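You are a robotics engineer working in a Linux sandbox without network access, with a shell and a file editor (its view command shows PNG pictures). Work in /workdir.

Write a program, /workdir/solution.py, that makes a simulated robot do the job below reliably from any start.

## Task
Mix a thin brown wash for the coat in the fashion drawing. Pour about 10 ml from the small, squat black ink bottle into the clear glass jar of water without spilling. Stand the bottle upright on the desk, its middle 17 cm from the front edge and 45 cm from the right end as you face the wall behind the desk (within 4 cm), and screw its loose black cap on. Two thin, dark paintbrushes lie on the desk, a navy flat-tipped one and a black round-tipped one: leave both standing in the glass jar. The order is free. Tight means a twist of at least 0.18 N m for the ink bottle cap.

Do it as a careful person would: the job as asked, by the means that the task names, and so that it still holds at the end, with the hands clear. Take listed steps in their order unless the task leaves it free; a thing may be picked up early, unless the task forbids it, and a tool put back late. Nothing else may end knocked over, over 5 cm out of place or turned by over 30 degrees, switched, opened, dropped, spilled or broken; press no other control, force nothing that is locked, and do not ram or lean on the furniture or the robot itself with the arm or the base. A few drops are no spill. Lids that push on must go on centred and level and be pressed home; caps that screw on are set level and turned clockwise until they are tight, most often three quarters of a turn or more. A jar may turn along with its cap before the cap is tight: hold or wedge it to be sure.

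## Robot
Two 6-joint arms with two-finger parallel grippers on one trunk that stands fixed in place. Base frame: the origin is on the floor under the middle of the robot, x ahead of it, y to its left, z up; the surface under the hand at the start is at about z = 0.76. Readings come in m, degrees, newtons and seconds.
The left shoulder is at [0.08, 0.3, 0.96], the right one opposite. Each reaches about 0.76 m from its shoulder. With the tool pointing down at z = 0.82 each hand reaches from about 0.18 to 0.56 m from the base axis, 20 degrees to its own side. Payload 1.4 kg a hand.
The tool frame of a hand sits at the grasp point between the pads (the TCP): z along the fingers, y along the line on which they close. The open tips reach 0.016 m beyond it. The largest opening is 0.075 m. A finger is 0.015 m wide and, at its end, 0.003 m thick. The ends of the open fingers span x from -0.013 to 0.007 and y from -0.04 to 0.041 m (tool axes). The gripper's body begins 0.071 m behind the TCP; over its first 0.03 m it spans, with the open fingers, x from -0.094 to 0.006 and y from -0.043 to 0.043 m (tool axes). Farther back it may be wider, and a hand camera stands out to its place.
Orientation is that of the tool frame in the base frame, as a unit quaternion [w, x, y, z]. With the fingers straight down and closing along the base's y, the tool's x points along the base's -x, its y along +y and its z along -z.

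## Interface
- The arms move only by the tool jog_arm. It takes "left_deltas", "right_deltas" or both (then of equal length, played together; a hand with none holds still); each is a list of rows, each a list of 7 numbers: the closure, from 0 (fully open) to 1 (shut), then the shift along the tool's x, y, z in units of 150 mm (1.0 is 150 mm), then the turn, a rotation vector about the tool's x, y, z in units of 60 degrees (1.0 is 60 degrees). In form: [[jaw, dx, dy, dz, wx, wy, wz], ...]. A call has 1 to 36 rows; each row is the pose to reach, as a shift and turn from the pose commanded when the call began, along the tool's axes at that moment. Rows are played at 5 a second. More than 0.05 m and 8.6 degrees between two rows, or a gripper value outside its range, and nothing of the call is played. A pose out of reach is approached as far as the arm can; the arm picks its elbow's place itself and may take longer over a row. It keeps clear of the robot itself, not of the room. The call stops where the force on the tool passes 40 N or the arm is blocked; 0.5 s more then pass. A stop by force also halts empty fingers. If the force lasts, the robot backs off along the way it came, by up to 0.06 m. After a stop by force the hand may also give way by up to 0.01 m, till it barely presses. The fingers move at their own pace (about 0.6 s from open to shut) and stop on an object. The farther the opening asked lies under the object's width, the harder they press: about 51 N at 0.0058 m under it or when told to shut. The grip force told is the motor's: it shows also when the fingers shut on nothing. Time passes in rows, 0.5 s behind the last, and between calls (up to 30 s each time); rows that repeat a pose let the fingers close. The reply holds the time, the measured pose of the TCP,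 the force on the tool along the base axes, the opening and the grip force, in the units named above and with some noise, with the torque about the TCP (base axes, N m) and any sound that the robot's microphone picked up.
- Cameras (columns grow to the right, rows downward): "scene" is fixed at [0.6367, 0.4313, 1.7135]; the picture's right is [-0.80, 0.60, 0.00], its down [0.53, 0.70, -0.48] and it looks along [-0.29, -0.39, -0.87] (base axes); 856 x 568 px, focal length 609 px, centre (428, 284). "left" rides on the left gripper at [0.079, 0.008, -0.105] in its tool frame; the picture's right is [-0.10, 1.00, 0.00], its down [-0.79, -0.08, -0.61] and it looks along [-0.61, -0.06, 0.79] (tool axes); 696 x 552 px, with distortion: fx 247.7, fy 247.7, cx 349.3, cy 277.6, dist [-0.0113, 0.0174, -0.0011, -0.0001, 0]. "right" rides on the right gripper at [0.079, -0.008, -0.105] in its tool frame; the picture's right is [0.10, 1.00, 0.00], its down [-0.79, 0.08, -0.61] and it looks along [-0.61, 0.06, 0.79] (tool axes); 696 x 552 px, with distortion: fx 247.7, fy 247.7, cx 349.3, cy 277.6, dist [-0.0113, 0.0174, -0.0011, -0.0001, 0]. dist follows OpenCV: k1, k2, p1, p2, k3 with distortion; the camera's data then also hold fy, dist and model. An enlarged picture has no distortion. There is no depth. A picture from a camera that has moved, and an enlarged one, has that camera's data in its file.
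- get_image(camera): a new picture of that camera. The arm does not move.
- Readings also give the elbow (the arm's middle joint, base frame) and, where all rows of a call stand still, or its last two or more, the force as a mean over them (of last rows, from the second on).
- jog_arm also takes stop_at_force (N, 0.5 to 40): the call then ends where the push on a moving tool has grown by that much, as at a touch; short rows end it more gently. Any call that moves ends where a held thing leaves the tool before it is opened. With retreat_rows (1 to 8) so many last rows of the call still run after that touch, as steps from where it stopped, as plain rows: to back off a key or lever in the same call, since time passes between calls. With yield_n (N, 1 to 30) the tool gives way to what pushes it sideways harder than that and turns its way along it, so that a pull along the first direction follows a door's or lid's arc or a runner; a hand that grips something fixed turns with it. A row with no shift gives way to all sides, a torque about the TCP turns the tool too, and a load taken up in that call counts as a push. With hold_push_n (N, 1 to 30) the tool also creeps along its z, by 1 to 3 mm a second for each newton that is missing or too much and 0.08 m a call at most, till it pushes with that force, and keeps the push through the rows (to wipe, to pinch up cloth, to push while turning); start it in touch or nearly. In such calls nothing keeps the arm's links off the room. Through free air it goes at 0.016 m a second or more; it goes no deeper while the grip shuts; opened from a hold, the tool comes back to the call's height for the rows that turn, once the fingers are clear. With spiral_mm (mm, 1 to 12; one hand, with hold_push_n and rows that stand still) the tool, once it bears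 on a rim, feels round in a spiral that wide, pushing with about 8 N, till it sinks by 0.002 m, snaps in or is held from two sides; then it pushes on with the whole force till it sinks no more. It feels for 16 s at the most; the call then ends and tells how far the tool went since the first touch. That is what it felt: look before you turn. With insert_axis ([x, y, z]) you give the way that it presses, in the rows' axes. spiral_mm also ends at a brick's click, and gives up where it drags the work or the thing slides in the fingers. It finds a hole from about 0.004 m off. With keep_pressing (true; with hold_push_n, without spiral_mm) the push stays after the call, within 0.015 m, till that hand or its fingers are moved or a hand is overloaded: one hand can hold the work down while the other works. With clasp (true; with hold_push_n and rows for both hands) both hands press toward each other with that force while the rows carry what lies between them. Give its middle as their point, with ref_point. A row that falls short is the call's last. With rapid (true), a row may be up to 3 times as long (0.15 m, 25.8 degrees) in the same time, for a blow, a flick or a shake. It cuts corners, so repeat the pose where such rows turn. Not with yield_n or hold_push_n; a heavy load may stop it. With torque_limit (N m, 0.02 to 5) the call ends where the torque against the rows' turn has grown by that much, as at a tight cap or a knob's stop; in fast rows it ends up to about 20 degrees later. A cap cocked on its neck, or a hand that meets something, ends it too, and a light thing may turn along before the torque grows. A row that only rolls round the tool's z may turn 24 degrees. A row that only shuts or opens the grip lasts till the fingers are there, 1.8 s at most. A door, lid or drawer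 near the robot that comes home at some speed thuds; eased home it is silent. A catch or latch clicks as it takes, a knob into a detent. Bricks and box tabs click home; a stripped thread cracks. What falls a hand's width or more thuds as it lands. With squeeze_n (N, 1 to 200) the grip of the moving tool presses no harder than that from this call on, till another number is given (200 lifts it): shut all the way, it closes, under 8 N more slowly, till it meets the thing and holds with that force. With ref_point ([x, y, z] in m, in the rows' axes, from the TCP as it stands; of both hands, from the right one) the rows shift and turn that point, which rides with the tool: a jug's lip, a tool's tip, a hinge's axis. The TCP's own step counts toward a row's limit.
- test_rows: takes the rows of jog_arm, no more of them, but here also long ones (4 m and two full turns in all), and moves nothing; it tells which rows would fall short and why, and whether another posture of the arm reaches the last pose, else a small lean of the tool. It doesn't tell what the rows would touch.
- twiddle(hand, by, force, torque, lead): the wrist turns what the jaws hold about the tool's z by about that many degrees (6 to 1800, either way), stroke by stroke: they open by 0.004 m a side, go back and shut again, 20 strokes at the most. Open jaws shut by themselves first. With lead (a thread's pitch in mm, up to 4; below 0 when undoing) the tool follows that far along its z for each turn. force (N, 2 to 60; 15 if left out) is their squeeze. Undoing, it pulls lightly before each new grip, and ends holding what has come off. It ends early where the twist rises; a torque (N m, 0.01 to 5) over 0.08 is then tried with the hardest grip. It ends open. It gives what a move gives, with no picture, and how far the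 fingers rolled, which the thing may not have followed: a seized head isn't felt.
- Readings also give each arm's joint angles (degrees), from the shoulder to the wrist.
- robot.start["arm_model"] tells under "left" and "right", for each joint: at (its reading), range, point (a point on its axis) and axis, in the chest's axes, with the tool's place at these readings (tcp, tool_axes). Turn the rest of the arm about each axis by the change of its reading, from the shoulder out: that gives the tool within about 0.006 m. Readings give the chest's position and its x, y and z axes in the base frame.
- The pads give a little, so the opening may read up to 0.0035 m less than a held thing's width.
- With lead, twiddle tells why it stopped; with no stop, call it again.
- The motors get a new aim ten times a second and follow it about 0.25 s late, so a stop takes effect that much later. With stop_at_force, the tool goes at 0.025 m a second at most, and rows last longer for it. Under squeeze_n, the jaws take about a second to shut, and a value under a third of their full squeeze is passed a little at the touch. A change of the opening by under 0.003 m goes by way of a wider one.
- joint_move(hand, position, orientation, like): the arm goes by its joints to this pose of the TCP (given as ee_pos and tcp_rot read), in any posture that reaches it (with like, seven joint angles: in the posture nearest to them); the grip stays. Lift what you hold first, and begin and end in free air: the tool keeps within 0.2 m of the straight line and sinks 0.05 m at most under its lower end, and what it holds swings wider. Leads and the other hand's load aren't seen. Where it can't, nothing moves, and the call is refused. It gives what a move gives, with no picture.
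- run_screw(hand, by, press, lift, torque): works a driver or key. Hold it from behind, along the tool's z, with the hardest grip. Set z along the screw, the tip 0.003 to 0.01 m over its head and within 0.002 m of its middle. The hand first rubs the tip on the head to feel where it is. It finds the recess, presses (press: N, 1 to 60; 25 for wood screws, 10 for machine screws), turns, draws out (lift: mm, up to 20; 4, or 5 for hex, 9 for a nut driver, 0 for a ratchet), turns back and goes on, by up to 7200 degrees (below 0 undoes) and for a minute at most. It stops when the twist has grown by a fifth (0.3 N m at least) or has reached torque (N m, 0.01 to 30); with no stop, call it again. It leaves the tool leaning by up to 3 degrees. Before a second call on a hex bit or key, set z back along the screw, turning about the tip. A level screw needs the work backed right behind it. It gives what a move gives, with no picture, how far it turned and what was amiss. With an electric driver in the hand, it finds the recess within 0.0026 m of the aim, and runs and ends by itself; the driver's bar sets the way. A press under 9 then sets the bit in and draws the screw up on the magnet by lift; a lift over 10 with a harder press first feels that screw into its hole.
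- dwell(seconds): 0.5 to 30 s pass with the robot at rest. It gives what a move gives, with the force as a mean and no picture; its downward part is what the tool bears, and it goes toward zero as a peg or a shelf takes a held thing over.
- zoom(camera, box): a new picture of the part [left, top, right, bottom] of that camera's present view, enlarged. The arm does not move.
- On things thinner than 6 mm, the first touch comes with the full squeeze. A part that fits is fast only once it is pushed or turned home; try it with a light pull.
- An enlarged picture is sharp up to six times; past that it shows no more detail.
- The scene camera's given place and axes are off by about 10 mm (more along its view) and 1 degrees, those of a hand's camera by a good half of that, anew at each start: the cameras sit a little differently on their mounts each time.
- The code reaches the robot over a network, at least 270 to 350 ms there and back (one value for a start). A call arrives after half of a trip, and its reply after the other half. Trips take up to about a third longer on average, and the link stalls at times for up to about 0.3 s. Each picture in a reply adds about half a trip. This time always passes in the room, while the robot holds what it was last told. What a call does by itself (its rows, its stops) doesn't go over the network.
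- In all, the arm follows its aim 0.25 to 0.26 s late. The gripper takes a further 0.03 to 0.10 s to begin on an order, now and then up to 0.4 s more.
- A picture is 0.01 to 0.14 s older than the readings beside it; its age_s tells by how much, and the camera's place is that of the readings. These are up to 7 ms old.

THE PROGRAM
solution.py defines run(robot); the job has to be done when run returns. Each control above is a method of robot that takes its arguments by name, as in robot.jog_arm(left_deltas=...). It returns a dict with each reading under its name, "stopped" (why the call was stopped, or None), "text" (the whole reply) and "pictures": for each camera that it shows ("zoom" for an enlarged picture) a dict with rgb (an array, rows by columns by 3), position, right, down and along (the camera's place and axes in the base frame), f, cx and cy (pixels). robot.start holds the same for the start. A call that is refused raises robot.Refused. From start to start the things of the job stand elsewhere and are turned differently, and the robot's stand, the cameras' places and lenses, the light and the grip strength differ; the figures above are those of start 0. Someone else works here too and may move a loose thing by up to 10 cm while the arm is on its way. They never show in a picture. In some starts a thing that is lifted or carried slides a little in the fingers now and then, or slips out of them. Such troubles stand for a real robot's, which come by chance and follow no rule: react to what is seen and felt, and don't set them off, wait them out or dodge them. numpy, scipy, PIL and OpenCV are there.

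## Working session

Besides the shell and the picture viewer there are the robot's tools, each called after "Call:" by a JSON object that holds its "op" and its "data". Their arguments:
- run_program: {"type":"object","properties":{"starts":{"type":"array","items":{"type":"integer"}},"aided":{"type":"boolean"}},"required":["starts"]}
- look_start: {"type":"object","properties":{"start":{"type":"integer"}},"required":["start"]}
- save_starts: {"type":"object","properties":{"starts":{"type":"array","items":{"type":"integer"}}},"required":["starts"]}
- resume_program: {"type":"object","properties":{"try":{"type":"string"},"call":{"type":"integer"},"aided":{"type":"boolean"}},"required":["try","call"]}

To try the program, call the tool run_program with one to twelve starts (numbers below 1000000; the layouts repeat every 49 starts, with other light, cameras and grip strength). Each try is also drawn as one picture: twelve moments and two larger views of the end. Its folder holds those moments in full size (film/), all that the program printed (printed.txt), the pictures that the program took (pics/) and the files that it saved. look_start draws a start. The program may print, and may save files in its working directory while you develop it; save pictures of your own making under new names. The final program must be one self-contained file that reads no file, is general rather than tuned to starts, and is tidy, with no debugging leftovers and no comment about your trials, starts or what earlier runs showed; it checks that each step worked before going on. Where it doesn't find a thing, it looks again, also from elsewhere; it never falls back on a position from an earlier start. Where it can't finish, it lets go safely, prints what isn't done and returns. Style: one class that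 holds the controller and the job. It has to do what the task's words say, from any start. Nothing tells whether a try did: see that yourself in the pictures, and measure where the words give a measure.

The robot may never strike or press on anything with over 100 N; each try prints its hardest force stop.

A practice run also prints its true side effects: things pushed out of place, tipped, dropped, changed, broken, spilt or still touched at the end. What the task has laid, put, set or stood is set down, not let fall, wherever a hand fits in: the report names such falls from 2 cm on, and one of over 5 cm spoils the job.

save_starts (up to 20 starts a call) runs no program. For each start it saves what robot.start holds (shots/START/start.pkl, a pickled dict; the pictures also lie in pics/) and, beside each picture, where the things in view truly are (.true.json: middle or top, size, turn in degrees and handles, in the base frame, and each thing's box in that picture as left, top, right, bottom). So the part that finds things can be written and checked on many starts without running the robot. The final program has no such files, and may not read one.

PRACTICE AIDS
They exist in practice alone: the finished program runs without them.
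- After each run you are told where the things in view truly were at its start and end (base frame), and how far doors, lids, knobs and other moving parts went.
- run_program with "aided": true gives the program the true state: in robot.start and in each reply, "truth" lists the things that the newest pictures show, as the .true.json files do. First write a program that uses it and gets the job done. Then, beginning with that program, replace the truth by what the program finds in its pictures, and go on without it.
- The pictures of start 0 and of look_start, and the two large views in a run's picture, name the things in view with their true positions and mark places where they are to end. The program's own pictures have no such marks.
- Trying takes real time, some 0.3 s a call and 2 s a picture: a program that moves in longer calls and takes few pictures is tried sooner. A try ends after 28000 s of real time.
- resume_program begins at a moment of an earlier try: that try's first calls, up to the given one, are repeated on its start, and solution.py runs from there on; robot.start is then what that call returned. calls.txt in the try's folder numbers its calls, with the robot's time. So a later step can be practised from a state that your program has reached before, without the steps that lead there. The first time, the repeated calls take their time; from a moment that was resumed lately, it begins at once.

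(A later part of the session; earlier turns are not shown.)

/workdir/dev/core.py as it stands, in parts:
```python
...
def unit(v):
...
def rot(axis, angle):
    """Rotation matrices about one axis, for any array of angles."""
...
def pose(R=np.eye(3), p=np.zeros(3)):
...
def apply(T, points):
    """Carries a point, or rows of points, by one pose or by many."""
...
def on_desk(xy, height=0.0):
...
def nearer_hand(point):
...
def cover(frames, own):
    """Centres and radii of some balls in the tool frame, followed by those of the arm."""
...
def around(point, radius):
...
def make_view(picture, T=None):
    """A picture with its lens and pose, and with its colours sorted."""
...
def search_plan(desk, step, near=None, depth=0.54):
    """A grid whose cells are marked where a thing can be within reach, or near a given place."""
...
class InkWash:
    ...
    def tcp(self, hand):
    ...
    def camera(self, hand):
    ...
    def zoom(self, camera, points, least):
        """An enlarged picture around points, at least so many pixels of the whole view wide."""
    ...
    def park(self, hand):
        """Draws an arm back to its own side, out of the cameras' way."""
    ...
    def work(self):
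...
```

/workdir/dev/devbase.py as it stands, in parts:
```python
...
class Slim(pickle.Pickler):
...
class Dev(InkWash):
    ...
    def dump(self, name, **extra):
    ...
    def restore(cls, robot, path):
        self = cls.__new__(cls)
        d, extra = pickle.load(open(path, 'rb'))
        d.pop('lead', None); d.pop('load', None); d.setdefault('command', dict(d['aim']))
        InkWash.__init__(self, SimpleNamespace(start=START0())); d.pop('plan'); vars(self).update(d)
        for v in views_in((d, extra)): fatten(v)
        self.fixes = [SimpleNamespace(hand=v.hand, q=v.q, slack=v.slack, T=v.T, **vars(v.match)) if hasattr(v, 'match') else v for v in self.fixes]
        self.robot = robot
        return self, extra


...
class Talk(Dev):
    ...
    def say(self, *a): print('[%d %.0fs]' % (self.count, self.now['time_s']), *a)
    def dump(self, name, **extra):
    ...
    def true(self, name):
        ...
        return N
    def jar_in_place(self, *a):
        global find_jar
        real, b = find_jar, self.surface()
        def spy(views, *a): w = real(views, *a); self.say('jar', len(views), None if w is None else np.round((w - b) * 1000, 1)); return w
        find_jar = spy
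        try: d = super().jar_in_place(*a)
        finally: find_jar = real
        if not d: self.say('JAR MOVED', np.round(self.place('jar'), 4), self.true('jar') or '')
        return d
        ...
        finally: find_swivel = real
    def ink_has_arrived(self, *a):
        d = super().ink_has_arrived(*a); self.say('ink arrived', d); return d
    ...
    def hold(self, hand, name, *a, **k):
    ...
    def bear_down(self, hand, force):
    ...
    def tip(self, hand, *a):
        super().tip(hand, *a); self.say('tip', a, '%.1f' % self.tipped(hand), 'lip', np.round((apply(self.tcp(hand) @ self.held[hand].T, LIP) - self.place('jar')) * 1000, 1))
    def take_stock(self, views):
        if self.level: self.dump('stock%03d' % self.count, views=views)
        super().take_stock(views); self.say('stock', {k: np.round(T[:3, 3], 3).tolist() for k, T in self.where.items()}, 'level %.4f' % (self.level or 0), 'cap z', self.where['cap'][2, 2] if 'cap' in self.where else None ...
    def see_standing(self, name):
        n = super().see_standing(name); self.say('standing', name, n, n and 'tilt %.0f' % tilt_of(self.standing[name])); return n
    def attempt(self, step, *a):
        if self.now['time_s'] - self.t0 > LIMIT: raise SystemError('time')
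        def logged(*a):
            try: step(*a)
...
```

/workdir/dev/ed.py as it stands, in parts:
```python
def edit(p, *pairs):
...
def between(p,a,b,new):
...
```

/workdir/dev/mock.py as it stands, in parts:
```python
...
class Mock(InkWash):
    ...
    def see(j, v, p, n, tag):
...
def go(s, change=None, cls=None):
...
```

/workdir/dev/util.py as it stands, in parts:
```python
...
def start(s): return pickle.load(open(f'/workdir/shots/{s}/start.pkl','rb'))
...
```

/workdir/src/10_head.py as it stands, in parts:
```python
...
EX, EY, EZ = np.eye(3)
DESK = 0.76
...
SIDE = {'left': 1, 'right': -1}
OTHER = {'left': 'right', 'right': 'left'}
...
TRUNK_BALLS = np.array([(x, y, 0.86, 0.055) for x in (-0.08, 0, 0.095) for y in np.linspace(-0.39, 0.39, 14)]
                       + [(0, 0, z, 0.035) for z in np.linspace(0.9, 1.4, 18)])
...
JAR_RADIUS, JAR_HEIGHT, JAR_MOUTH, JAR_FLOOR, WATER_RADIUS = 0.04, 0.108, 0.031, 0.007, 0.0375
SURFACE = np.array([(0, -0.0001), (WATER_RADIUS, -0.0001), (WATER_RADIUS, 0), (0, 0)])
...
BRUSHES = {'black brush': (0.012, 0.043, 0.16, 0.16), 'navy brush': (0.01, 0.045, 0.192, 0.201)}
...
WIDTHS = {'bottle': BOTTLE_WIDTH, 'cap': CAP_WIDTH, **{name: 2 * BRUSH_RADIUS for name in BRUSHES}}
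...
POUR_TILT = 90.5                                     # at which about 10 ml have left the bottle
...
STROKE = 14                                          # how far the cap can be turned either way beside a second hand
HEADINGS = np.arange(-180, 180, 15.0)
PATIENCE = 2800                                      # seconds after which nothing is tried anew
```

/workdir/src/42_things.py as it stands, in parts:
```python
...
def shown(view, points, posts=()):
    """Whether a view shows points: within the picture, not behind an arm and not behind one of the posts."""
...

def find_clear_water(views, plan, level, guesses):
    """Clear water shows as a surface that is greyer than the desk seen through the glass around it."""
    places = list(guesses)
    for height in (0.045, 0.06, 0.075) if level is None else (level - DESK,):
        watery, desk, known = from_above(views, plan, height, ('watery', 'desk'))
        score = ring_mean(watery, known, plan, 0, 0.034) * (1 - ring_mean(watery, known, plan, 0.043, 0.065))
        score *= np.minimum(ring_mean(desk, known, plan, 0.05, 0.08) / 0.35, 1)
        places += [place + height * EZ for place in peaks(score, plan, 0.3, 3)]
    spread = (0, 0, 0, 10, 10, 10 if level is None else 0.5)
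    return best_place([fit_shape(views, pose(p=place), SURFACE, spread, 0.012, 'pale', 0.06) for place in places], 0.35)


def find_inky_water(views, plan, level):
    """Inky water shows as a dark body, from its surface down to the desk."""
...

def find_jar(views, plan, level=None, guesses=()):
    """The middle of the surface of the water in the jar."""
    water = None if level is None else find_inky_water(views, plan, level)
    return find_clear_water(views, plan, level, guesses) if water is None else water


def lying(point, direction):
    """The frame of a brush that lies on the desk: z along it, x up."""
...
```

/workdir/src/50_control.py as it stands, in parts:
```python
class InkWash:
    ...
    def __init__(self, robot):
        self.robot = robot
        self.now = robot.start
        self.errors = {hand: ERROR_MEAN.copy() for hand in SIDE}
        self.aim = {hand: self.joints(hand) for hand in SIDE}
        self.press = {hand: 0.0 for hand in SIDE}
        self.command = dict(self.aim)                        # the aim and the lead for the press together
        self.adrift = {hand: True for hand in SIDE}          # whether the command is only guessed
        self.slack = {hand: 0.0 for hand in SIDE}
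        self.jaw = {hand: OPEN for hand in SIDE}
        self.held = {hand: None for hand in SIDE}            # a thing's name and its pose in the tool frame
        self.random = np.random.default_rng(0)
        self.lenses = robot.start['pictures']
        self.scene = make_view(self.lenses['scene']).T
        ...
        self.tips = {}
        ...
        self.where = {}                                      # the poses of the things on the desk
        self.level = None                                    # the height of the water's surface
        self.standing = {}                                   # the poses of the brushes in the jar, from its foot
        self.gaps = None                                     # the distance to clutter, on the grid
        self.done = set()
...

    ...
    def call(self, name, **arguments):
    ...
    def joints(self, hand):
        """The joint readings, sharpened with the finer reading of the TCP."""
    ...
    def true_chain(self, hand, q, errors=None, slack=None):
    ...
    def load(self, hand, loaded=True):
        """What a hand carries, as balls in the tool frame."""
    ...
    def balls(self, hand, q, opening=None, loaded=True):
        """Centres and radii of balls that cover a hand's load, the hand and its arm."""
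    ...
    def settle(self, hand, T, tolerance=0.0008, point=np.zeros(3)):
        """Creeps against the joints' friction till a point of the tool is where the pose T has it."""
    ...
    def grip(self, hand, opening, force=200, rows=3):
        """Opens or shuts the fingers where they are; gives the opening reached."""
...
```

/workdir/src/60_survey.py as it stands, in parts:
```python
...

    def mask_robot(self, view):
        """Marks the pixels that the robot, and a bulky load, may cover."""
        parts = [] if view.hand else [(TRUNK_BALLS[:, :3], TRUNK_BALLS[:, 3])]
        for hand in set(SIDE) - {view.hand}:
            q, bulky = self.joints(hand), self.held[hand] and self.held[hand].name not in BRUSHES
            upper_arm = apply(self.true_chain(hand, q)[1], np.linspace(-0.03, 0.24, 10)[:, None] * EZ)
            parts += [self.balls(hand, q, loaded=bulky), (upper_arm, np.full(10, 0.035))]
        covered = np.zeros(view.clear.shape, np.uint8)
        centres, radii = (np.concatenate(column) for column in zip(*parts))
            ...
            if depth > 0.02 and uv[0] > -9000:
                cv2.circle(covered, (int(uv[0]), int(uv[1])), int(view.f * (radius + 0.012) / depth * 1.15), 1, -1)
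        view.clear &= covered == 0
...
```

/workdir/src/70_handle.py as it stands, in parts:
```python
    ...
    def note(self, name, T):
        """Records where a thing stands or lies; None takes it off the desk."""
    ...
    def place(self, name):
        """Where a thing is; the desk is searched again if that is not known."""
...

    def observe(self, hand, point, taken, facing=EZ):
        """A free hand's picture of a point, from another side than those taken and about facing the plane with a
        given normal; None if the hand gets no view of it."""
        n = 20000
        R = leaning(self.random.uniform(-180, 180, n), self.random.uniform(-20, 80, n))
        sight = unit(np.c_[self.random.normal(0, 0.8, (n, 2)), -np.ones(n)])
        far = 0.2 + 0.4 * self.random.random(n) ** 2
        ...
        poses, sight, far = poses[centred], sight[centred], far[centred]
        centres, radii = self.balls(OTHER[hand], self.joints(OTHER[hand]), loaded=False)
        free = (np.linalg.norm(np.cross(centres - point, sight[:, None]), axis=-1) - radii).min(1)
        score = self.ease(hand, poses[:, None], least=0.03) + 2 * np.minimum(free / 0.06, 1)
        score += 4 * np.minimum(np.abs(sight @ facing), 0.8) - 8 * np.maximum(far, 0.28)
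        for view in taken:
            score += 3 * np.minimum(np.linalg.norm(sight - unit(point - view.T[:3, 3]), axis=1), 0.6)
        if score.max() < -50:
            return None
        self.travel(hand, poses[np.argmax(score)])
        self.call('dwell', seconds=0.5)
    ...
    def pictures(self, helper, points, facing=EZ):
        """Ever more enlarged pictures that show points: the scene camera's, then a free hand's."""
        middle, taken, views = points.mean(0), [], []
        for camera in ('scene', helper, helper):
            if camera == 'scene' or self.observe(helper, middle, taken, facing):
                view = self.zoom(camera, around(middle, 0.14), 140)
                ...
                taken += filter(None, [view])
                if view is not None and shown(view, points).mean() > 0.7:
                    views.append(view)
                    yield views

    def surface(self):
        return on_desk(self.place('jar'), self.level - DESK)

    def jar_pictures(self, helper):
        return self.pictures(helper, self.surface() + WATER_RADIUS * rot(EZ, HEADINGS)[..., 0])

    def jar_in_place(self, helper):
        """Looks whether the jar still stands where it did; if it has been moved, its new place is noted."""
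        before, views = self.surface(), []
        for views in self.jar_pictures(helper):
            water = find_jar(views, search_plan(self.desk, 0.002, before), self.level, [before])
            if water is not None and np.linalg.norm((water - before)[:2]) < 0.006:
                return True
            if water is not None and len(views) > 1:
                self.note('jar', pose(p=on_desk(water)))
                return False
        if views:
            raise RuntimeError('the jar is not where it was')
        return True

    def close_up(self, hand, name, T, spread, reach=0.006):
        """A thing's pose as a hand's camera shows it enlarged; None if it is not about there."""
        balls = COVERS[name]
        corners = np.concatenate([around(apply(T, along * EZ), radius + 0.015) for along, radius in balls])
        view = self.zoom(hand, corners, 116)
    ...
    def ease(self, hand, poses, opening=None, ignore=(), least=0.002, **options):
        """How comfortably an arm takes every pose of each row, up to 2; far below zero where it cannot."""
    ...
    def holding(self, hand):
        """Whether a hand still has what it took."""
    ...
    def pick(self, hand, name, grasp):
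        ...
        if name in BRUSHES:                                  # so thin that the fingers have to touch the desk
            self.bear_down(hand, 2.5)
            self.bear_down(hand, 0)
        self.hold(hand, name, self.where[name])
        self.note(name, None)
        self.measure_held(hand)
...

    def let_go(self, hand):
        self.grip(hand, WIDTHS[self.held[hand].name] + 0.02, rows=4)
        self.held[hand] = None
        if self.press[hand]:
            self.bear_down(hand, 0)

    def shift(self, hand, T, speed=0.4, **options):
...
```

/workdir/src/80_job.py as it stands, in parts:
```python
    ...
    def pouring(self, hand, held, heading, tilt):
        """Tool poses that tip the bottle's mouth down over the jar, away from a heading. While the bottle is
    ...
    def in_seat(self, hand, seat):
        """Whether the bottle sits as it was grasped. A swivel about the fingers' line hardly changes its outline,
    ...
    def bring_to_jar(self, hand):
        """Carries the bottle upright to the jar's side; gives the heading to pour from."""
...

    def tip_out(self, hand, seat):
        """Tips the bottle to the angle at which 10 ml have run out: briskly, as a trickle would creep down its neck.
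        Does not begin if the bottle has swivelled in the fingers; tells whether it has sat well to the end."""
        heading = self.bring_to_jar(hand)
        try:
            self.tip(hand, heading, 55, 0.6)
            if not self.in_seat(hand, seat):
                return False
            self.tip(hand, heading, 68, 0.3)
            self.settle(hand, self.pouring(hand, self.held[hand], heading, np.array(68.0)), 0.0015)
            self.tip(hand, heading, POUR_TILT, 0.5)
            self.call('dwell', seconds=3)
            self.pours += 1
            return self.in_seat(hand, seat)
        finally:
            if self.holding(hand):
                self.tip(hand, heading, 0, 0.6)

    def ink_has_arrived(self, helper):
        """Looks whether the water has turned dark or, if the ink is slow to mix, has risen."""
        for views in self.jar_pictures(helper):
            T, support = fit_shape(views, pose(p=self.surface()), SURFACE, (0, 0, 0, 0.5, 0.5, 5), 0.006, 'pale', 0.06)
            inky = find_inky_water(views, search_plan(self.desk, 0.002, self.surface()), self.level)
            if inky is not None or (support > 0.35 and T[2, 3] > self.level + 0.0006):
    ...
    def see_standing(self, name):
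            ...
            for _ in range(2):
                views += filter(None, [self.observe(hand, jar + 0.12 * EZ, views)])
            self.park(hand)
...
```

```bash
cd /workdir; cp -r src /tmp/src_034; python - <<'E'
import sys; sys.path.insert(0,'dev')
from ed import *
edit('src/42_things.py', ('''def find_jar(views, plan, level=None, guesses=()):
    """The middle of the surface of the water in the jar."""
    water = None if level is None else find_inky_water(views, plan, level)
    return find_clear_water(views, plan, level, guesses) if water is None else water


''', ''))
edit('src/70_handle.py',
('''    def take_stock(self, views):
        """Finds the things that the job still needs, and maps the clutter around them."""
        self.where.clear()
        water = find_jar(views, search_plan(self.desk, 0.002), self.level)
        if water is not None:
            self.level = self.level or water[2]
            self.note('jar', pose(p=on_desk(water)))
''', '''    def find_water(self, views, near=None):
        """The middle of the water's surface in the jar, near a place or anywhere."""
        plan = search_plan(self.desk, 0.002, near)
        water = find_inky_water(views, plan, self.level) if self.pours else None
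        return find_clear_water(views, plan, self.level, near) if water is None else water

    def note_water(self, water):
        self.level = self.level or water[2]
        self.water = on_desk(water, self.level - DESK)
        self.note('jar', pose(p=on_desk(water)))

    def take_stock(self, views):
        """Finds the things that the job still needs, and maps the clutter around them."""
        self.where.clear()
        for near in [None] if self.water is None else [self.water, None]:
            water = self.find_water(views, near)
            if water is not None:
                self.note_water(water)
                break
'''),
('''    def observe(self, hand, point, taken, facing=EZ):
        """A free hand's picture of a point, from another side than those taken and about facing the plane with a
        given normal; None if the hand gets no view of it."""
        n = 20000
''', '''    def observe(self, hand, points, taken, facing=EZ):
        """A free hand's picture of points, past the other arm, from another side than those taken and about facing
        the plane with a given normal; None if the hand gets no view of them."""
        n, point = 30000, points.mean(0)
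'''),
('''        sight = unit(np.c_[self.random.normal(0, 0.8, (n, 2)), -np.ones(n)])''',
 '''        sight = unit(np.c_[self.random.normal(0, 1, (n, 2)), -np.ones(n)])'''),
('''        centres, radii = self.balls(OTHER[hand], self.joints(OTHER[hand]), loaded=False)
        free = (np.linalg.norm(np.cross(centres - point, sight[:, None]), axis=-1) - radii).min(1)
        score = self.ease(hand, poses[:, None], least=0.03) + 2 * np.minimum(free / 0.06, 1)
''', '''        score = self.ease(hand, poses[:, None], least=0.03)
        centres, radii = self.screen(OTHER[hand])
        for k in np.nonzero(score > -9)[0]:
            ways, offsets = unit(point - far[k] * sight[k] - points), centres - points[:, None]
            along = np.maximum((offsets * ways[:, None]).sum(-1, keepdims=True), 0)
            score[k] += 8 * (np.linalg.norm(offsets - along * ways[:, None], axis=-1) > radii).all(1).mean()
'''),
('''        """Ever more enlarged pictures that show points: the scene camera's, then a free hand's."""''',
 '''        """Ever more enlarged pictures that show points, not edge-on: the scene camera's, then a free hand's."""'''),
('''self.observe(helper, middle, taken, facing):''', '''self.observe(helper, points, taken, facing):'''),
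('''                if view is not None and shown(view, points).mean() > 0.7:
''', '''                if view and shown(view, points).mean() > 0.7 and abs(unit(view.T[:3, 3] - middle) @ facing) > 0.4:
'''),
('''    def surface(self):
        return on_desk(self.place('jar'), self.level - DESK)

    def jar_pictures(self, helper):
        return self.pictures(helper, self.surface() + WATER_RADIUS * rot(EZ, HEADINGS)[..., 0])

    def jar_in_place(self, helper):
        """Looks whether the jar still stands where it did; if it has been moved, its new place is noted."""
        before, views = self.surface(), []
        for views in self.jar_pictures(helper):
            water = find_jar(views, search_plan(self.desk, 0.002, before), self.level, [before])
            if water is not None and np.linalg.norm((water - before)[:2]) < 0.006:
                return True
            if water is not None and len(views) > 1:
                self.note('jar', pose(p=on_desk(water)))
                return False
''', '''    def jar_pictures(self, helper):
        return self.pictures(helper, on_desk(self.place('jar'), self.level - DESK) + WATER_EDGE)

    def unmoved(self, water):
        return water is not None and np.linalg.norm((water - self.water)[:2]) < 0.007

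    def jar_seen(self, helper):
        """Whether the jar shows where it stood, under a hand that is at work over it."""
        return any(self.unmoved(self.find_water(views, self.water)) for views in self.jar_pictures(helper))

    def jar_in_place(self, helper):
        """Looks whether the jar still stands where it did; if it has been moved, its new place is noted."""
        views = []
        for views in self.jar_pictures(helper):
            water = self.find_water(views, self.water)
            if self.unmoved(water):
                return True
            if water is not None and len(views) > 1:
                self.note_water(water)
                return False
'''),
('''            self.bear_down(hand, 2.5)
            self.bear_down(hand, 0)
        self.hold(hand, name, self.where[name])
''', '''            self.bear_down(hand, 2.5)
        self.hold(hand, name, self.where[name])
        self.ease_off(hand)
'''),
('''    def let_go(self, hand):
        self.grip(hand, WIDTHS[self.held[hand].name] + 0.02, rows=4)
        self.held[hand] = None
        if self.press[hand]:
            self.bear_down(hand, 0)
''', '''    def ease_off(self, hand):
        if self.press[hand]:
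            self.bear_down(hand, 0)

    def let_go(self, hand):
        self.grip(hand, WIDTHS[self.held[hand].name] + 0.02, rows=4)
        self.held[hand] = None
        self.ease_off(hand)
'''))
edit('src/42_things.py', ('''def find_clear_water(views, plan, level, guesses):''', '''def find_clear_water(views, plan, level, guess):'''),
 ('''    places = list(guesses)
''', '''    places = [] if guess is None else [guess]
'''))
edit('src/60_survey.py', ('''    def mask_robot(self, view):
        """Marks the pixels that the robot, and a bulky load, may cover."""
        parts = [] if view.hand else [(TRUNK_BALLS[:, :3], TRUNK_BALLS[:, 3])]
        for hand in set(SIDE) - {view.hand}:
            q, bulky = self.joints(hand), self.held[hand] and self.held[hand].name not in BRUSHES
            upper_arm = apply(self.true_chain(hand, q)[1], np.linspace(-0.03, 0.24, 10)[:, None] * EZ)
            parts += [self.balls(hand, q, loaded=bulky), (upper_arm, np.full(10, 0.035))]
        covered''', '''    def screen(self, hand):
        """Centres and radii of balls that amply cover an arm and a bulky load."""
        q, bulky = self.joints(hand), self.held[hand] and self.held[hand].name not in BRUSHES
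        centres, radii = self.balls(hand, q, loaded=bulky)
        upper_arm = apply(self.true_chain(hand, q)[1], np.linspace(-0.03, 0.24, 10)[:, None] * EZ)
        return np.r_[centres, upper_arm], 1.15 * (np.r_[radii, np.full(10, 0.035)] + 0.012)

    def mask_robot(self, view):
        """Marks the pixels that the robot may cover."""
        parts = [] if view.hand else [(TRUNK_BALLS[:, :3], 1.4 * TRUNK_BALLS[:, 3])]
        parts += [self.screen(hand) for hand in SIDE if hand != view.hand]
        covered'''),
('''int(view.f * (radius + 0.012) / depth * 1.15), 1, -1)''', '''int(view.f * radius / depth), 1, -1)'''))
edit('src/10_head.py', ('''HEADINGS = np.arange(-180, 180, 15.0)
''', '''HEADINGS = np.arange(-180, 180, 15.0)
WATER_EDGE = WATER_RADIUS * np.c_[np.cos(np.radians(HEADINGS)), np.sin(np.radians(HEADINGS)), 0 * HEADINGS]
'''))
edit('src/50_control.py', ('''        self.level = None                                    # the height of the water's surface
''', '''        self.level = None                                    # the height of the water's surface
        self.water = None                                    # where its middle was last seen
'''))
between('src/80_job.py', '    def tip_out(self, hand, seat):', '    def ink_has_arrived', '''    def tip_out(self, hand, seat):
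        """Tips the bottle to the angle at which 10 ml have run out: briskly, as a trickle would creep down its neck.
        Rights it again short of that if it has swivelled in the fingers or if the jar does not show under it.
        Tells whether it has sat well to the end."""
        for wary in (True, True, False):
            heading = self.bring_to_jar(hand)
            try:
                self.tip(hand, heading, 55, 0.6)
                if not self.in_seat(hand, seat):
                    return False
                self.tip(hand, heading, 68, 0.3)
                self.settle(hand, self.pouring(hand, self.held[hand], heading, np.array(68.0)), 0.0015)
                if not wary or self.jar_seen(OTHER[hand]):
                    self.pours += 1
                    self.tip(hand, heading, POUR_TILT, 0.5)
                    self.call('dwell', seconds=3)
                    return self.in_seat(hand, seat)
            finally:
                if self.holding(hand):
                    self.tip(hand, heading, 0, 0.6)

''')
edit('src/80_job.py', ('''pose(p=self.surface()), SURFACE''', '''pose(p=self.water), SURFACE'''),
 ('''search_plan(self.desk, 0.002, self.surface())''', '''search_plan(self.desk, 0.002, self.water)'''),
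 ('''self.observe(hand, jar + 0.12 * EZ, views)''', '''self.observe(hand, around(jar + 0.12 * EZ, 0.03), views)'''))
E
grep -n "surface()\|find_jar\|def between" -r src dev/mock.py dev/ed.py dev/devbase.py; cat dev/ed.py; sed -n 95,135p src/80_job.py | head -5; cat dev/mock.py
```

```text
src/20_geom.py:53:def between(A, B, n):
src/20_geom.py:231:def between_pads(T):
dev/mock.py:72:            j.see(j.observe(helper, j.surface(), []), j.surface(), EZ, 'j')
dev/ed.py:7:def between(p,a,b,new):
dev/devbase.py:79:    job.water = find_jar(views, pl); job.jar = on_desk(job.water); job.bottle = find_bottle(views, pl)
dev/devbase.py:153:        global find_jar
dev/devbase.py:154:        real, b = find_jar, self.surface()
dev/devbase.py:156:        find_jar = spy
dev/devbase.py:158:        finally: find_jar = real
def edit(p, *pairs):
    s=open(p).read()
    for a,b in pairs:
        assert s.count(a)==1, (p,a,s.count(a))
        s=s.replace(a,b)
    open(p,'w').write(s)
def between(p,a,b,new):
    s=open(p).read(); i=s.index(a); j=s.index(b,i) if b else len(s)
    open(p,'w').write(s[:i]+new+s[j:])

    def pour(self):
        """Pours, and stands the bottle ready for its cap. Tipping it to the same angle again adds nothing if the ink
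        has run out already, so that is done once more at most."""
        hand, grasp = self.pour_plan()
from ld import *
import core, time, sys, traceback, os
core.bending = lambda hand, q: np.zeros(np.shape(q))
class Refused(Exception): pass
def guard(h, Q, op): return guard_distance(h, Q, op) + 0.002
class Fake:
    Refused = Refused
    def __init__(s, st):
        s.start = st; s.q = {}; s.t = 0; s.n = 0; s.op = {h: 0.075 for h in SIDE}; s.width = {h: 0 for h in SIDE}
        for h in SIDE: s.q[h] = qs(st, h)
        s.cmd = dict(s.q); s.watch = None; s.keep = {h: 0 for h in SIDE}
    def reply(s):
        r = dict(stopped=None, time_s=s.t, text=''); s.n += 1; s.t += 0.4
        for h in SIDE:
            q, k = s.q[h], SIDE[h]
            r[h + '_joint angles'] = [-k * q[0], q[1], 0, q[2], q[3], 90 - k * q[4], -k * q[5]]
            r[h + '_ee_pos'] = forward(h, q)[:3, 3]; r[h + '_opening'] = s.op[h]
            r[h + '_torque'] = -0.6 * forward(h, q)[:3, 2]; r[h + '_force'] = np.zeros(3); r[h + '_finger_force'] = 0
        return r
    def dwell(s, seconds): s.t += seconds; return s.reply()
    def joint_move(s, hand, **a): s.cmd[hand] = s.q[hand]; return s.reply()
    def jog_arm(s, **a):
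        for h in SIDE:
            if h + '_deltas' not in a: continue
            rows = np.array(a[h + '_deltas']); assert np.isfinite(rows).all() and 1 <= len(rows) <= 36, rows
            T = pose(turned(rows[:, 4:] * 60), rows[:, 1:4] * 0.15); P = np.r_[np.eye(4)[None], T]
            if np.linalg.norm(np.diff(P[:, :3, 3], axis=0), axis=1).max() > 0.05 or np.linalg.norm(turn_of((inv(P[:-1]) @ P[1:])[:, :3, :3]), axis=1).max() > 8.6: raise Refused('row too long')
            Q = inverse(h, forward(h, s.cmd[h]) @ T); assert np.isfinite(Q).all(), 'unreachable'
            g = guard(h, Q, s.op[h])
            if g.min() < 0.0: print('GUARD', h, '%.4f' % g.min(), Q[g.argmin()].round())
            for q in Q: s.q[h] = np.clip(s.q[h], q - 0.75 * FRICTION, q + 0.75 * FRICTION)
            s.cmd[h] = Q[-1]; s.t += len(rows) / 5 + 0.5
            if rows[-1, 0] < 0.99: s.keep[h] = 0
            s.op[h] = max((1 - rows[-1, 0]) * 0.075, s.width[h], s.keep[h])
            if s.watch: s.watch(h, Q)
        return s.reply()
_g = {}
def gaps0():
    if not _g:
        if os.path.exists('/tmp/gaps0.pkl'): _g.update(pickle.load(open('/tmp/gaps0.pkl', 'rb')))
        else:
            job, ex = survey(2); views = ex['tiles'] + ex['views']; job.desk = find_desk([ex['whole']] + views)[0]
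            bare, known = from_above(views, job.plan, 0.004, ('desk',))
            job.take_stock(views)
            _g.update(bare=bare, known=known, desk=job.desk, where=job.where, plan=job.plan); pickle.dump(_g, open('/tmp/gaps0.pkl', 'wb'))
    return _g
class Mock(InkWash):
    def __init__(j, s, change=None):
        super().__init__(Fake(start(s))); j.s = s; j.change = change; j.notes = []; j.least = 1
    def survey(j):
        j.desk = deskT(j.s)
        if os.environ.get('SEED'):
            g = np.random.default_rng(int(os.environ['SEED']) * 100 + j.s)
            for h in SIDE: j.errors[h] = ERROR_MEAN + ERROR_SPREAD * np.clip(g.normal(size=18), -2, 2)
        for h in SIDE: j.anchor(h); j.slide(h, shifted(j.tcp(h), 0.035 * EZ)); j.park(h)
    def take_stock(j, views):
        t = truth(j.s); g = gaps0(); M = j.desk @ inv(g['desk'])
        j.note('jar', pose(p=on_desk(t['jar of clean water']['centre']))); j.note('bottle', pose(p=on_desk(t['ink bottle']['centre'])))
        j.note('cap', pose(p=on_desk(t['ink bottle cap']['centre']))); j.level = DESK + 0.06
        for n in BRUSHES: j.note(n, M @ g['where'][n])
        P = apply(inv(M), j.plan.points); clutter = sample((g['bare'] < 0.5) & g['known'], cells(g['plan'], P)) > 0.5
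        for n, r in (('jar', 0.09), ('bottle', 0.05), ('cap', 0.017)): clutter &= np.linalg.norm(P - g['where'][n][:3, 3], axis=-1) > r
        x, y, _ = np.moveaxis(apply(inv(j.desk), j.plan.points), -1, 0)
        j.gaps = ndimage.distance_transform_edt(~ndimage.binary_opening(clutter) & (x > 0) & (y > 0)).astype(np.float32) * j.plan.step
        j.floor = LOW_FLOOR
        if j.change: j.change(j)
    def look(j, hand, **k): return SimpleNamespace(T=j.camera(hand))
    def zoom(j, *a, **k): return None
    def look_around(j): pass
    def jar_in_place(j, helper):
        if j.held[OTHER[helper]]:
            j.see(j.observe(helper, j.surface(), []), j.surface(), EZ, 'j')
            j.park(helper)
        return True
    def hangs_true(j, hand):
        p = apply(j.tcp(hand) @ j.held[hand].T, 0.08 * EZ); j.see(j.observe(OTHER[hand], p, [], j.tcp(hand)[:3, 1]), p, j.tcp(hand)[:3, 1], 'h')
        j.park(OTHER[hand]); return True
    def see(j, v, p, n, tag):
        if v is None: return j.notes.append('NO' + tag)
        d = p - v.T[:3, 3]
        if np.linalg.norm(d) > 0.35 or abs(unit(d) @ n) < 0.55: j.notes.append('%s(%.2f %.2f)' % (tag, np.linalg.norm(d), abs(unit(d) @ n)))
    def check_bottle(j): j.park_both('right'); p = j.place('bottle') + 0.03 * EZ; j.see(j.observe(nearer_hand(p), p, []), p, EZ, 'b'); j.done.add('seen')
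    def ink_has_arrived(j, h): return True
    def close_up(j, hand, name, T, *a, **k): return T
    def shut(j, hand, name, width): j.robot.width[hand] = width - 0.001; super().shut(hand, name, width); j.robot.width[hand] = 0; j.robot.keep[hand] = width - 0.001
    def twist(j, hand): return 1
    def tighten_cap(j):
        b = j.best_brace(on_desk(j.place('bottle'))); j.notes.append('brace%.1f%s' % (b[0], (b[1] or '-')[0])); super().tighten_cap()
    def see_standing(j, name):
        def fake(views, jar, name):
            if len(views) < 2: j.notes.append('fewviews')
            T = j.last_dip; return pivot(rot(np.cross(EZ, T[:3, 2]), (33 - tilt_of(T)) / 2), T[:3, 3]) @ T
        core.find_standing = fake
        return super().see_standing(name)
    def best_dip(j, hand, held):
        r = super().best_dip(hand, held); j.last_dip = r[1][1] @ held.T; return r
    def pick(j, hand, name, grasp, *a, **k):
        q3 = j.solve(hand, grasp)[2]; j.notes.append(f"{name[:6]}:{hand[0]}{tilt_of(grasp):.0f}" + (f"(q3={q3:.0f})" if q3 < 45 else "")); return super().pick(hand, name, grasp, *a, **k)
    def drag_cap(j, hand): r = super().drag_cap(hand); j.notes.append(('drag' if r else 'nodrag') + hand[0]); return r
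    def attempt(j, step, *a):
        try: step(*a); return True
        except (RuntimeError, Refused) as e:
            j.notes.append('TROUBLE ' + str(e))
            if os.environ.get('TB'): traceback.print_exc()
            raise SystemError
def go(s, change=None, cls=None):
    j = (cls or Mock)(s, change); t = time.process_time()
    try: j.work()
    except SystemError: pass
    except Exception: traceback.print_exc()
    b = apply(inv(j.desk), j.where['bottle'][:3, 3]) - GOAL if 'bottle' in j.where else None
    print(s, len(j.done), ' '.join(j.notes), 'calls', j.robot.n, 'T %.0f cpu %.0f' % (j.robot.t, time.process_time() - t), None if b is None else np.round(b[:2] * 1000), flush=True)
    return j
if __name__ == '__main__':
    for s in map(int, sys.argv[1:]): go(s)
```

```bash
cd /workdir; python - <<'E'
import sys; sys.path.insert(0,'dev')
from ed import *
between('dev/devbase.py', '    def jar_in_place(self, *a):', '    def hangs_true', '''    def find_water(self, views, near=None):
        global fit_shape
        real, got = fit_shape, []
        def spy(*a, **k): r = real(*a, **k); got.append(r); return r
        fit_shape = spy
        try: w = super().find_water(views, near)
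        finally: fit_shape = real
        if near is not None:
            self.say('jar', [v.hand for v in views][:4], None if w is None else np.round((w - near) * 1000, 1), [(np.round((T[:3, 3] - near)[:2] * 1000).tolist(), round(float(s), 2)) for T, s in got], 'steep', [round(float(unit(v.T[:3, 3] - near)[2]), 2) for v in views[:3]], 'shown', [round(float(shown(v, near + WATER_EDGE).mean()), 2) for v in views[:3]], self.true('jar') or '')
            if getattr(self, 'keep_views', 0):
                with open('jar%03d.pkl' % self.count, 'wb') as f: Slim(f).dump((views, near, self.desk, self.level, self.pours))
        return w
    def jar_seen(self, *a):
        self.keep_views = 1
        try: d = super().jar_seen(*a)
        finally: self.keep_views = 0
        self.say('jar seen', d); return d
    def jar_in_place(self, *a):
        d = super().jar_in_place(*a)
        if not d: self.say('JAR MOVED', np.round(self.place('jar'), 4), self.true('jar') or '')
        return d
''')
edit('dev/devbase.py', ("        self.robot = robot\n        return self, extra", "        self.robot = robot\n        if self.water is None and 'jar' in self.where: self.water = on_desk(self.where['jar'][:3, 3], self.level - DESK)\n        return self, extra"))
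edit('dev/mock.py', ("j.level = DESK + 0.06\n", "j.level = DESK + 0.062; j.water = on_desk(j.place('jar'), 0.062)\n"),
("""            j.see(j.observe(helper, j.surface(), []), j.surface(), EZ, 'j')
            j.park(helper)
        return True
""", """            j.see(j.observe(helper, j.water + WATER_EDGE, []), j.water, EZ, 'j')
            j.park(helper)
        return True
    def jar_seen(j, helper):
        v = j.observe(helper, j.water + WATER_EDGE, [])
        if v is None: j.notes.append('NOseen'); return True
        P = j.water + WATER_EDGE; c, r = j.screen(OTHER[helper]); ways, off = unit(v.T[:3, 3] - P), c - P[:, None]
        al = np.maximum((off * ways[:, None]).sum(-1, keepdims=True), 0)
        j.notes.append('S(%.2f %.2f %.2f)' % (np.linalg.norm(v.T[:3, 3] - j.water), unit(v.T[:3, 3] - j.water)[2], (np.linalg.norm(off - al * ways[:, None], axis=-1) > r).all(1).mean()))
        j.park(helper); return True
"""),
("j.see(j.observe(OTHER[hand], p, [], j.tcp(hand)[:3, 1])", "j.see(j.observe(OTHER[hand], apply(j.tcp(hand) @ j.held[hand].T, np.linspace(0.04, 0.1, 12)[:, None] * EZ), [], j.tcp(hand)[:3, 1])"),
("j.observe(nearer_hand(p), p, [])", "j.observe(nearer_hand(p), p[None], [])"))
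E
cat dev/build.sh dev/mk.sh; dev/build.sh; cd dev; export OMP_NUM_THREADS=1; nproc; cat > t56.py <<'E'
from mock import *
class M(Mock):
    def start_cap(j): raise SystemError
for s in map(int, sys.argv[1:]): go(s, cls=M)
E
(timeout 280 python t56.py $(seq 0 3 48) > /tmp/a.txt 2>&1 & timeout 280 python t56.py $(seq 2 3 48) > /tmp/b.txt 2>&1; wait); cat /tmp/a.txt /tmp/b.txt
```

```text
#!/bin/bash
cd /workdir; cat src/[1-8]*.py ${1:-src/90_run.py} > solution.py; cat src/[1-8]*.py > dev/core.py; python3 -m py_compile solution.py && echo built
#!/bin/bash
cd /workdir; cat dev/devbase.py $1 > /tmp/tail.py; dev/build.sh /tmp/tail.py
built
1
0 2 bottle:r8 S(0.35 0.66 1.00) calls 33 T 100 cpu 4 [-40. -20.]
3 2 bottle:r0 S(0.30 0.61 1.00) calls 32 T 94 cpu 3 [-20.  -0.]
6 2 bottle:r8 S(0.29 0.39 1.00) calls 33 T 101 cpu 4 [-80. -80.]
9 2 bottle:r49 bottle:r8 j(0.39 0.52) S(0.32 0.49 0.96) calls 49 T 143 cpu 4 [-100.  301.]
12 2 bottle:r8 j(0.40 0.69) S(0.31 0.47 1.00) calls 33 T 103 cpu 3 [-20. -60.]
15 2 bottle:r0 j(0.39 0.68) S(0.29 0.55 1.00) calls 33 T 99 cpu 3 [-20.  -0.]
18 2 bottle:r8 S(0.43 0.67 1.00) calls 33 T 99 cpu 3 [-40. -60.]
21 2 bottle:r0 S(0.30 0.61 1.00) calls 32 T 96 cpu 4 [-20.  -0.]
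24 2 bottle:r0 S(0.29 0.55 1.00) calls 33 T 100 cpu 3 [-20.  -0.]
27 2 bottle:r0 S(0.30 0.61 1.00) calls 32 T 95 cpu 4 [-20.  -0.]
30 2 bottle:r0 S(0.30 0.61 1.00) calls 32 T 99 cpu 3 [-60. -20.]
33 2 bottle:r0 S(0.29 0.55 1.00) calls 33 T 100 cpu 4 [-20.  -0.]
36 2 bottle:r8 S(0.44 0.58 1.00) calls 33 T 101 cpu 4 [-20. -40.]
39 2 bottle:r8 S(0.43 0.67 1.00) calls 32 T 91 cpu 5 [-60. -60.]
42 2 bottle:r0 S(0.30 0.61 1.00) calls 32 T 95 cpu 4 [20. -0.]
45 2 bottle:r8 S(0.35 0.66 1.00) calls 32 T 93 cpu 7 [-60. -80.]
48 2 bottle:r8 S(0.29 0.39 1.00) calls 33 T 101 cpu 5 [-40. -20.]
2 2 bottle:r8 S(0.30 0.61 1.00) calls 32 T 101 cpu 10 [-100. -120.]
5 2 bottle:r49(q3=43) bottle:r8 S(0.41 0.46 1.00) calls 50 T 148 cpu 4 [-100.  280.]
8 2 bottle:r0 S(0.30 0.61 1.00) calls 32 T 97 cpu 3 [-20.  -0.]
11 2 bottle:r0 S(0.30 0.61 1.00) calls 32 T 95 cpu 3 [-20.  -0.]
14 2 bottle:r8 S(0.30 0.61 1.00) calls 32 T 96 cpu 5 [-60. -40.]
17 2 bottle:r0 S(0.30 0.61 1.00) calls 32 T 101 cpu 4 [-40. -20.]
20 2 bottle:r8 S(0.31 0.47 1.00) calls 33 T 102 cpu 4 [-60. -80.]
23 2 bottle:r0 S(0.30 0.61 1.00) calls 32 T 95 cpu 4 [20. -0.]
26 2 bottle:r0 S(0.30 0.61 1.00) calls 32 T 97 cpu 4 [-20.  -0.]
29 2 bottle:r49 bottle:r8 S(0.43 0.67 1.00) calls 49 T 138 cpu 4 [-100.  320.]
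32 2 bottle:r8 j(0.37 0.59) S(0.29 0.40 1.00) calls 34 T 110 cpu 7 [ 40. 240.]
35 2 bottle:r8 S(0.43 0.67 1.00) calls 32 T 97 cpu 5 [-80. -80.]
38 2 bottle:r8 S(0.44 0.58 1.00) calls 32 T 97 cpu 4 [-60. -60.]
41 2 bottle:r49 bottle:r8 S(0.44 0.58 1.00) calls 49 T 142 cpu 4 [-100.  320.]
44 2 bottle:r8 S(0.35 0.66 1.00) calls 32 T 94 cpu 4 [-20. -60.]
47 2 bottle:r8 S(0.31 0.45 1.00) calls 34 T 109 cpu 5 [-80. -40.]
```

```bash
cd /workdir; python - <<'E'
import sys; sys.path.insert(0,'dev')
from ed import *
edit('src/70_handle.py', ('''            score[k] += 8 * (np.linalg.norm(offsets - along * ways[:, None], axis=-1) > radii).all(1).mean()
''', '''            score[k] += 8 * min((np.linalg.norm(offsets - along * ways[:, None], axis=-1) > radii).all(1).mean(), 0.85)
'''), ('''abs(unit(view.T[:3, 3] - middle) @ facing) > 0.4:''', '''abs(unit(view.T[:3, 3] - middle) @ facing) > 0.33:'''))
E
cat > dev/pourlook.py <<'E'

class Look(Talk):
    def jar_seen(self, helper):
        self.keep_views, ok = 1, []
        for views in self.jar_pictures(helper):
            ok.append(self.unmoved(self.find_water(views, self.water)))
        self.keep_views = 0
        hand = OTHER[helper]
        own = make_view(self.call('get_image', camera=hand)['pictures'][hand], self.camera(hand)); own.hand = hand; self.mask_robot(own)
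        sc = self.zoom('scene', around(self.water, 0.14), 140)
        with open('extra%03d.pkl' % self.count, 'wb') as f: Slim(f).dump(([own, sc], self.water, self.desk, self.level, self.pours))
        self.say('jar seen', ok); return any(ok)
    def put(self, hand, *a):
        if self.pours: raise SystemError('enough')
        return super().put(hand, *a)

def run(robot):
    job = Look(robot)
    job.t0, job.troubles = robot.start['time_s'], 0
    try: job.work()
    except Exception: traceback.print_exc(file=__import__('sys').stdout, limit=-1)
E
dev/mk.sh dev/pourlook.py
```

```text
built
```

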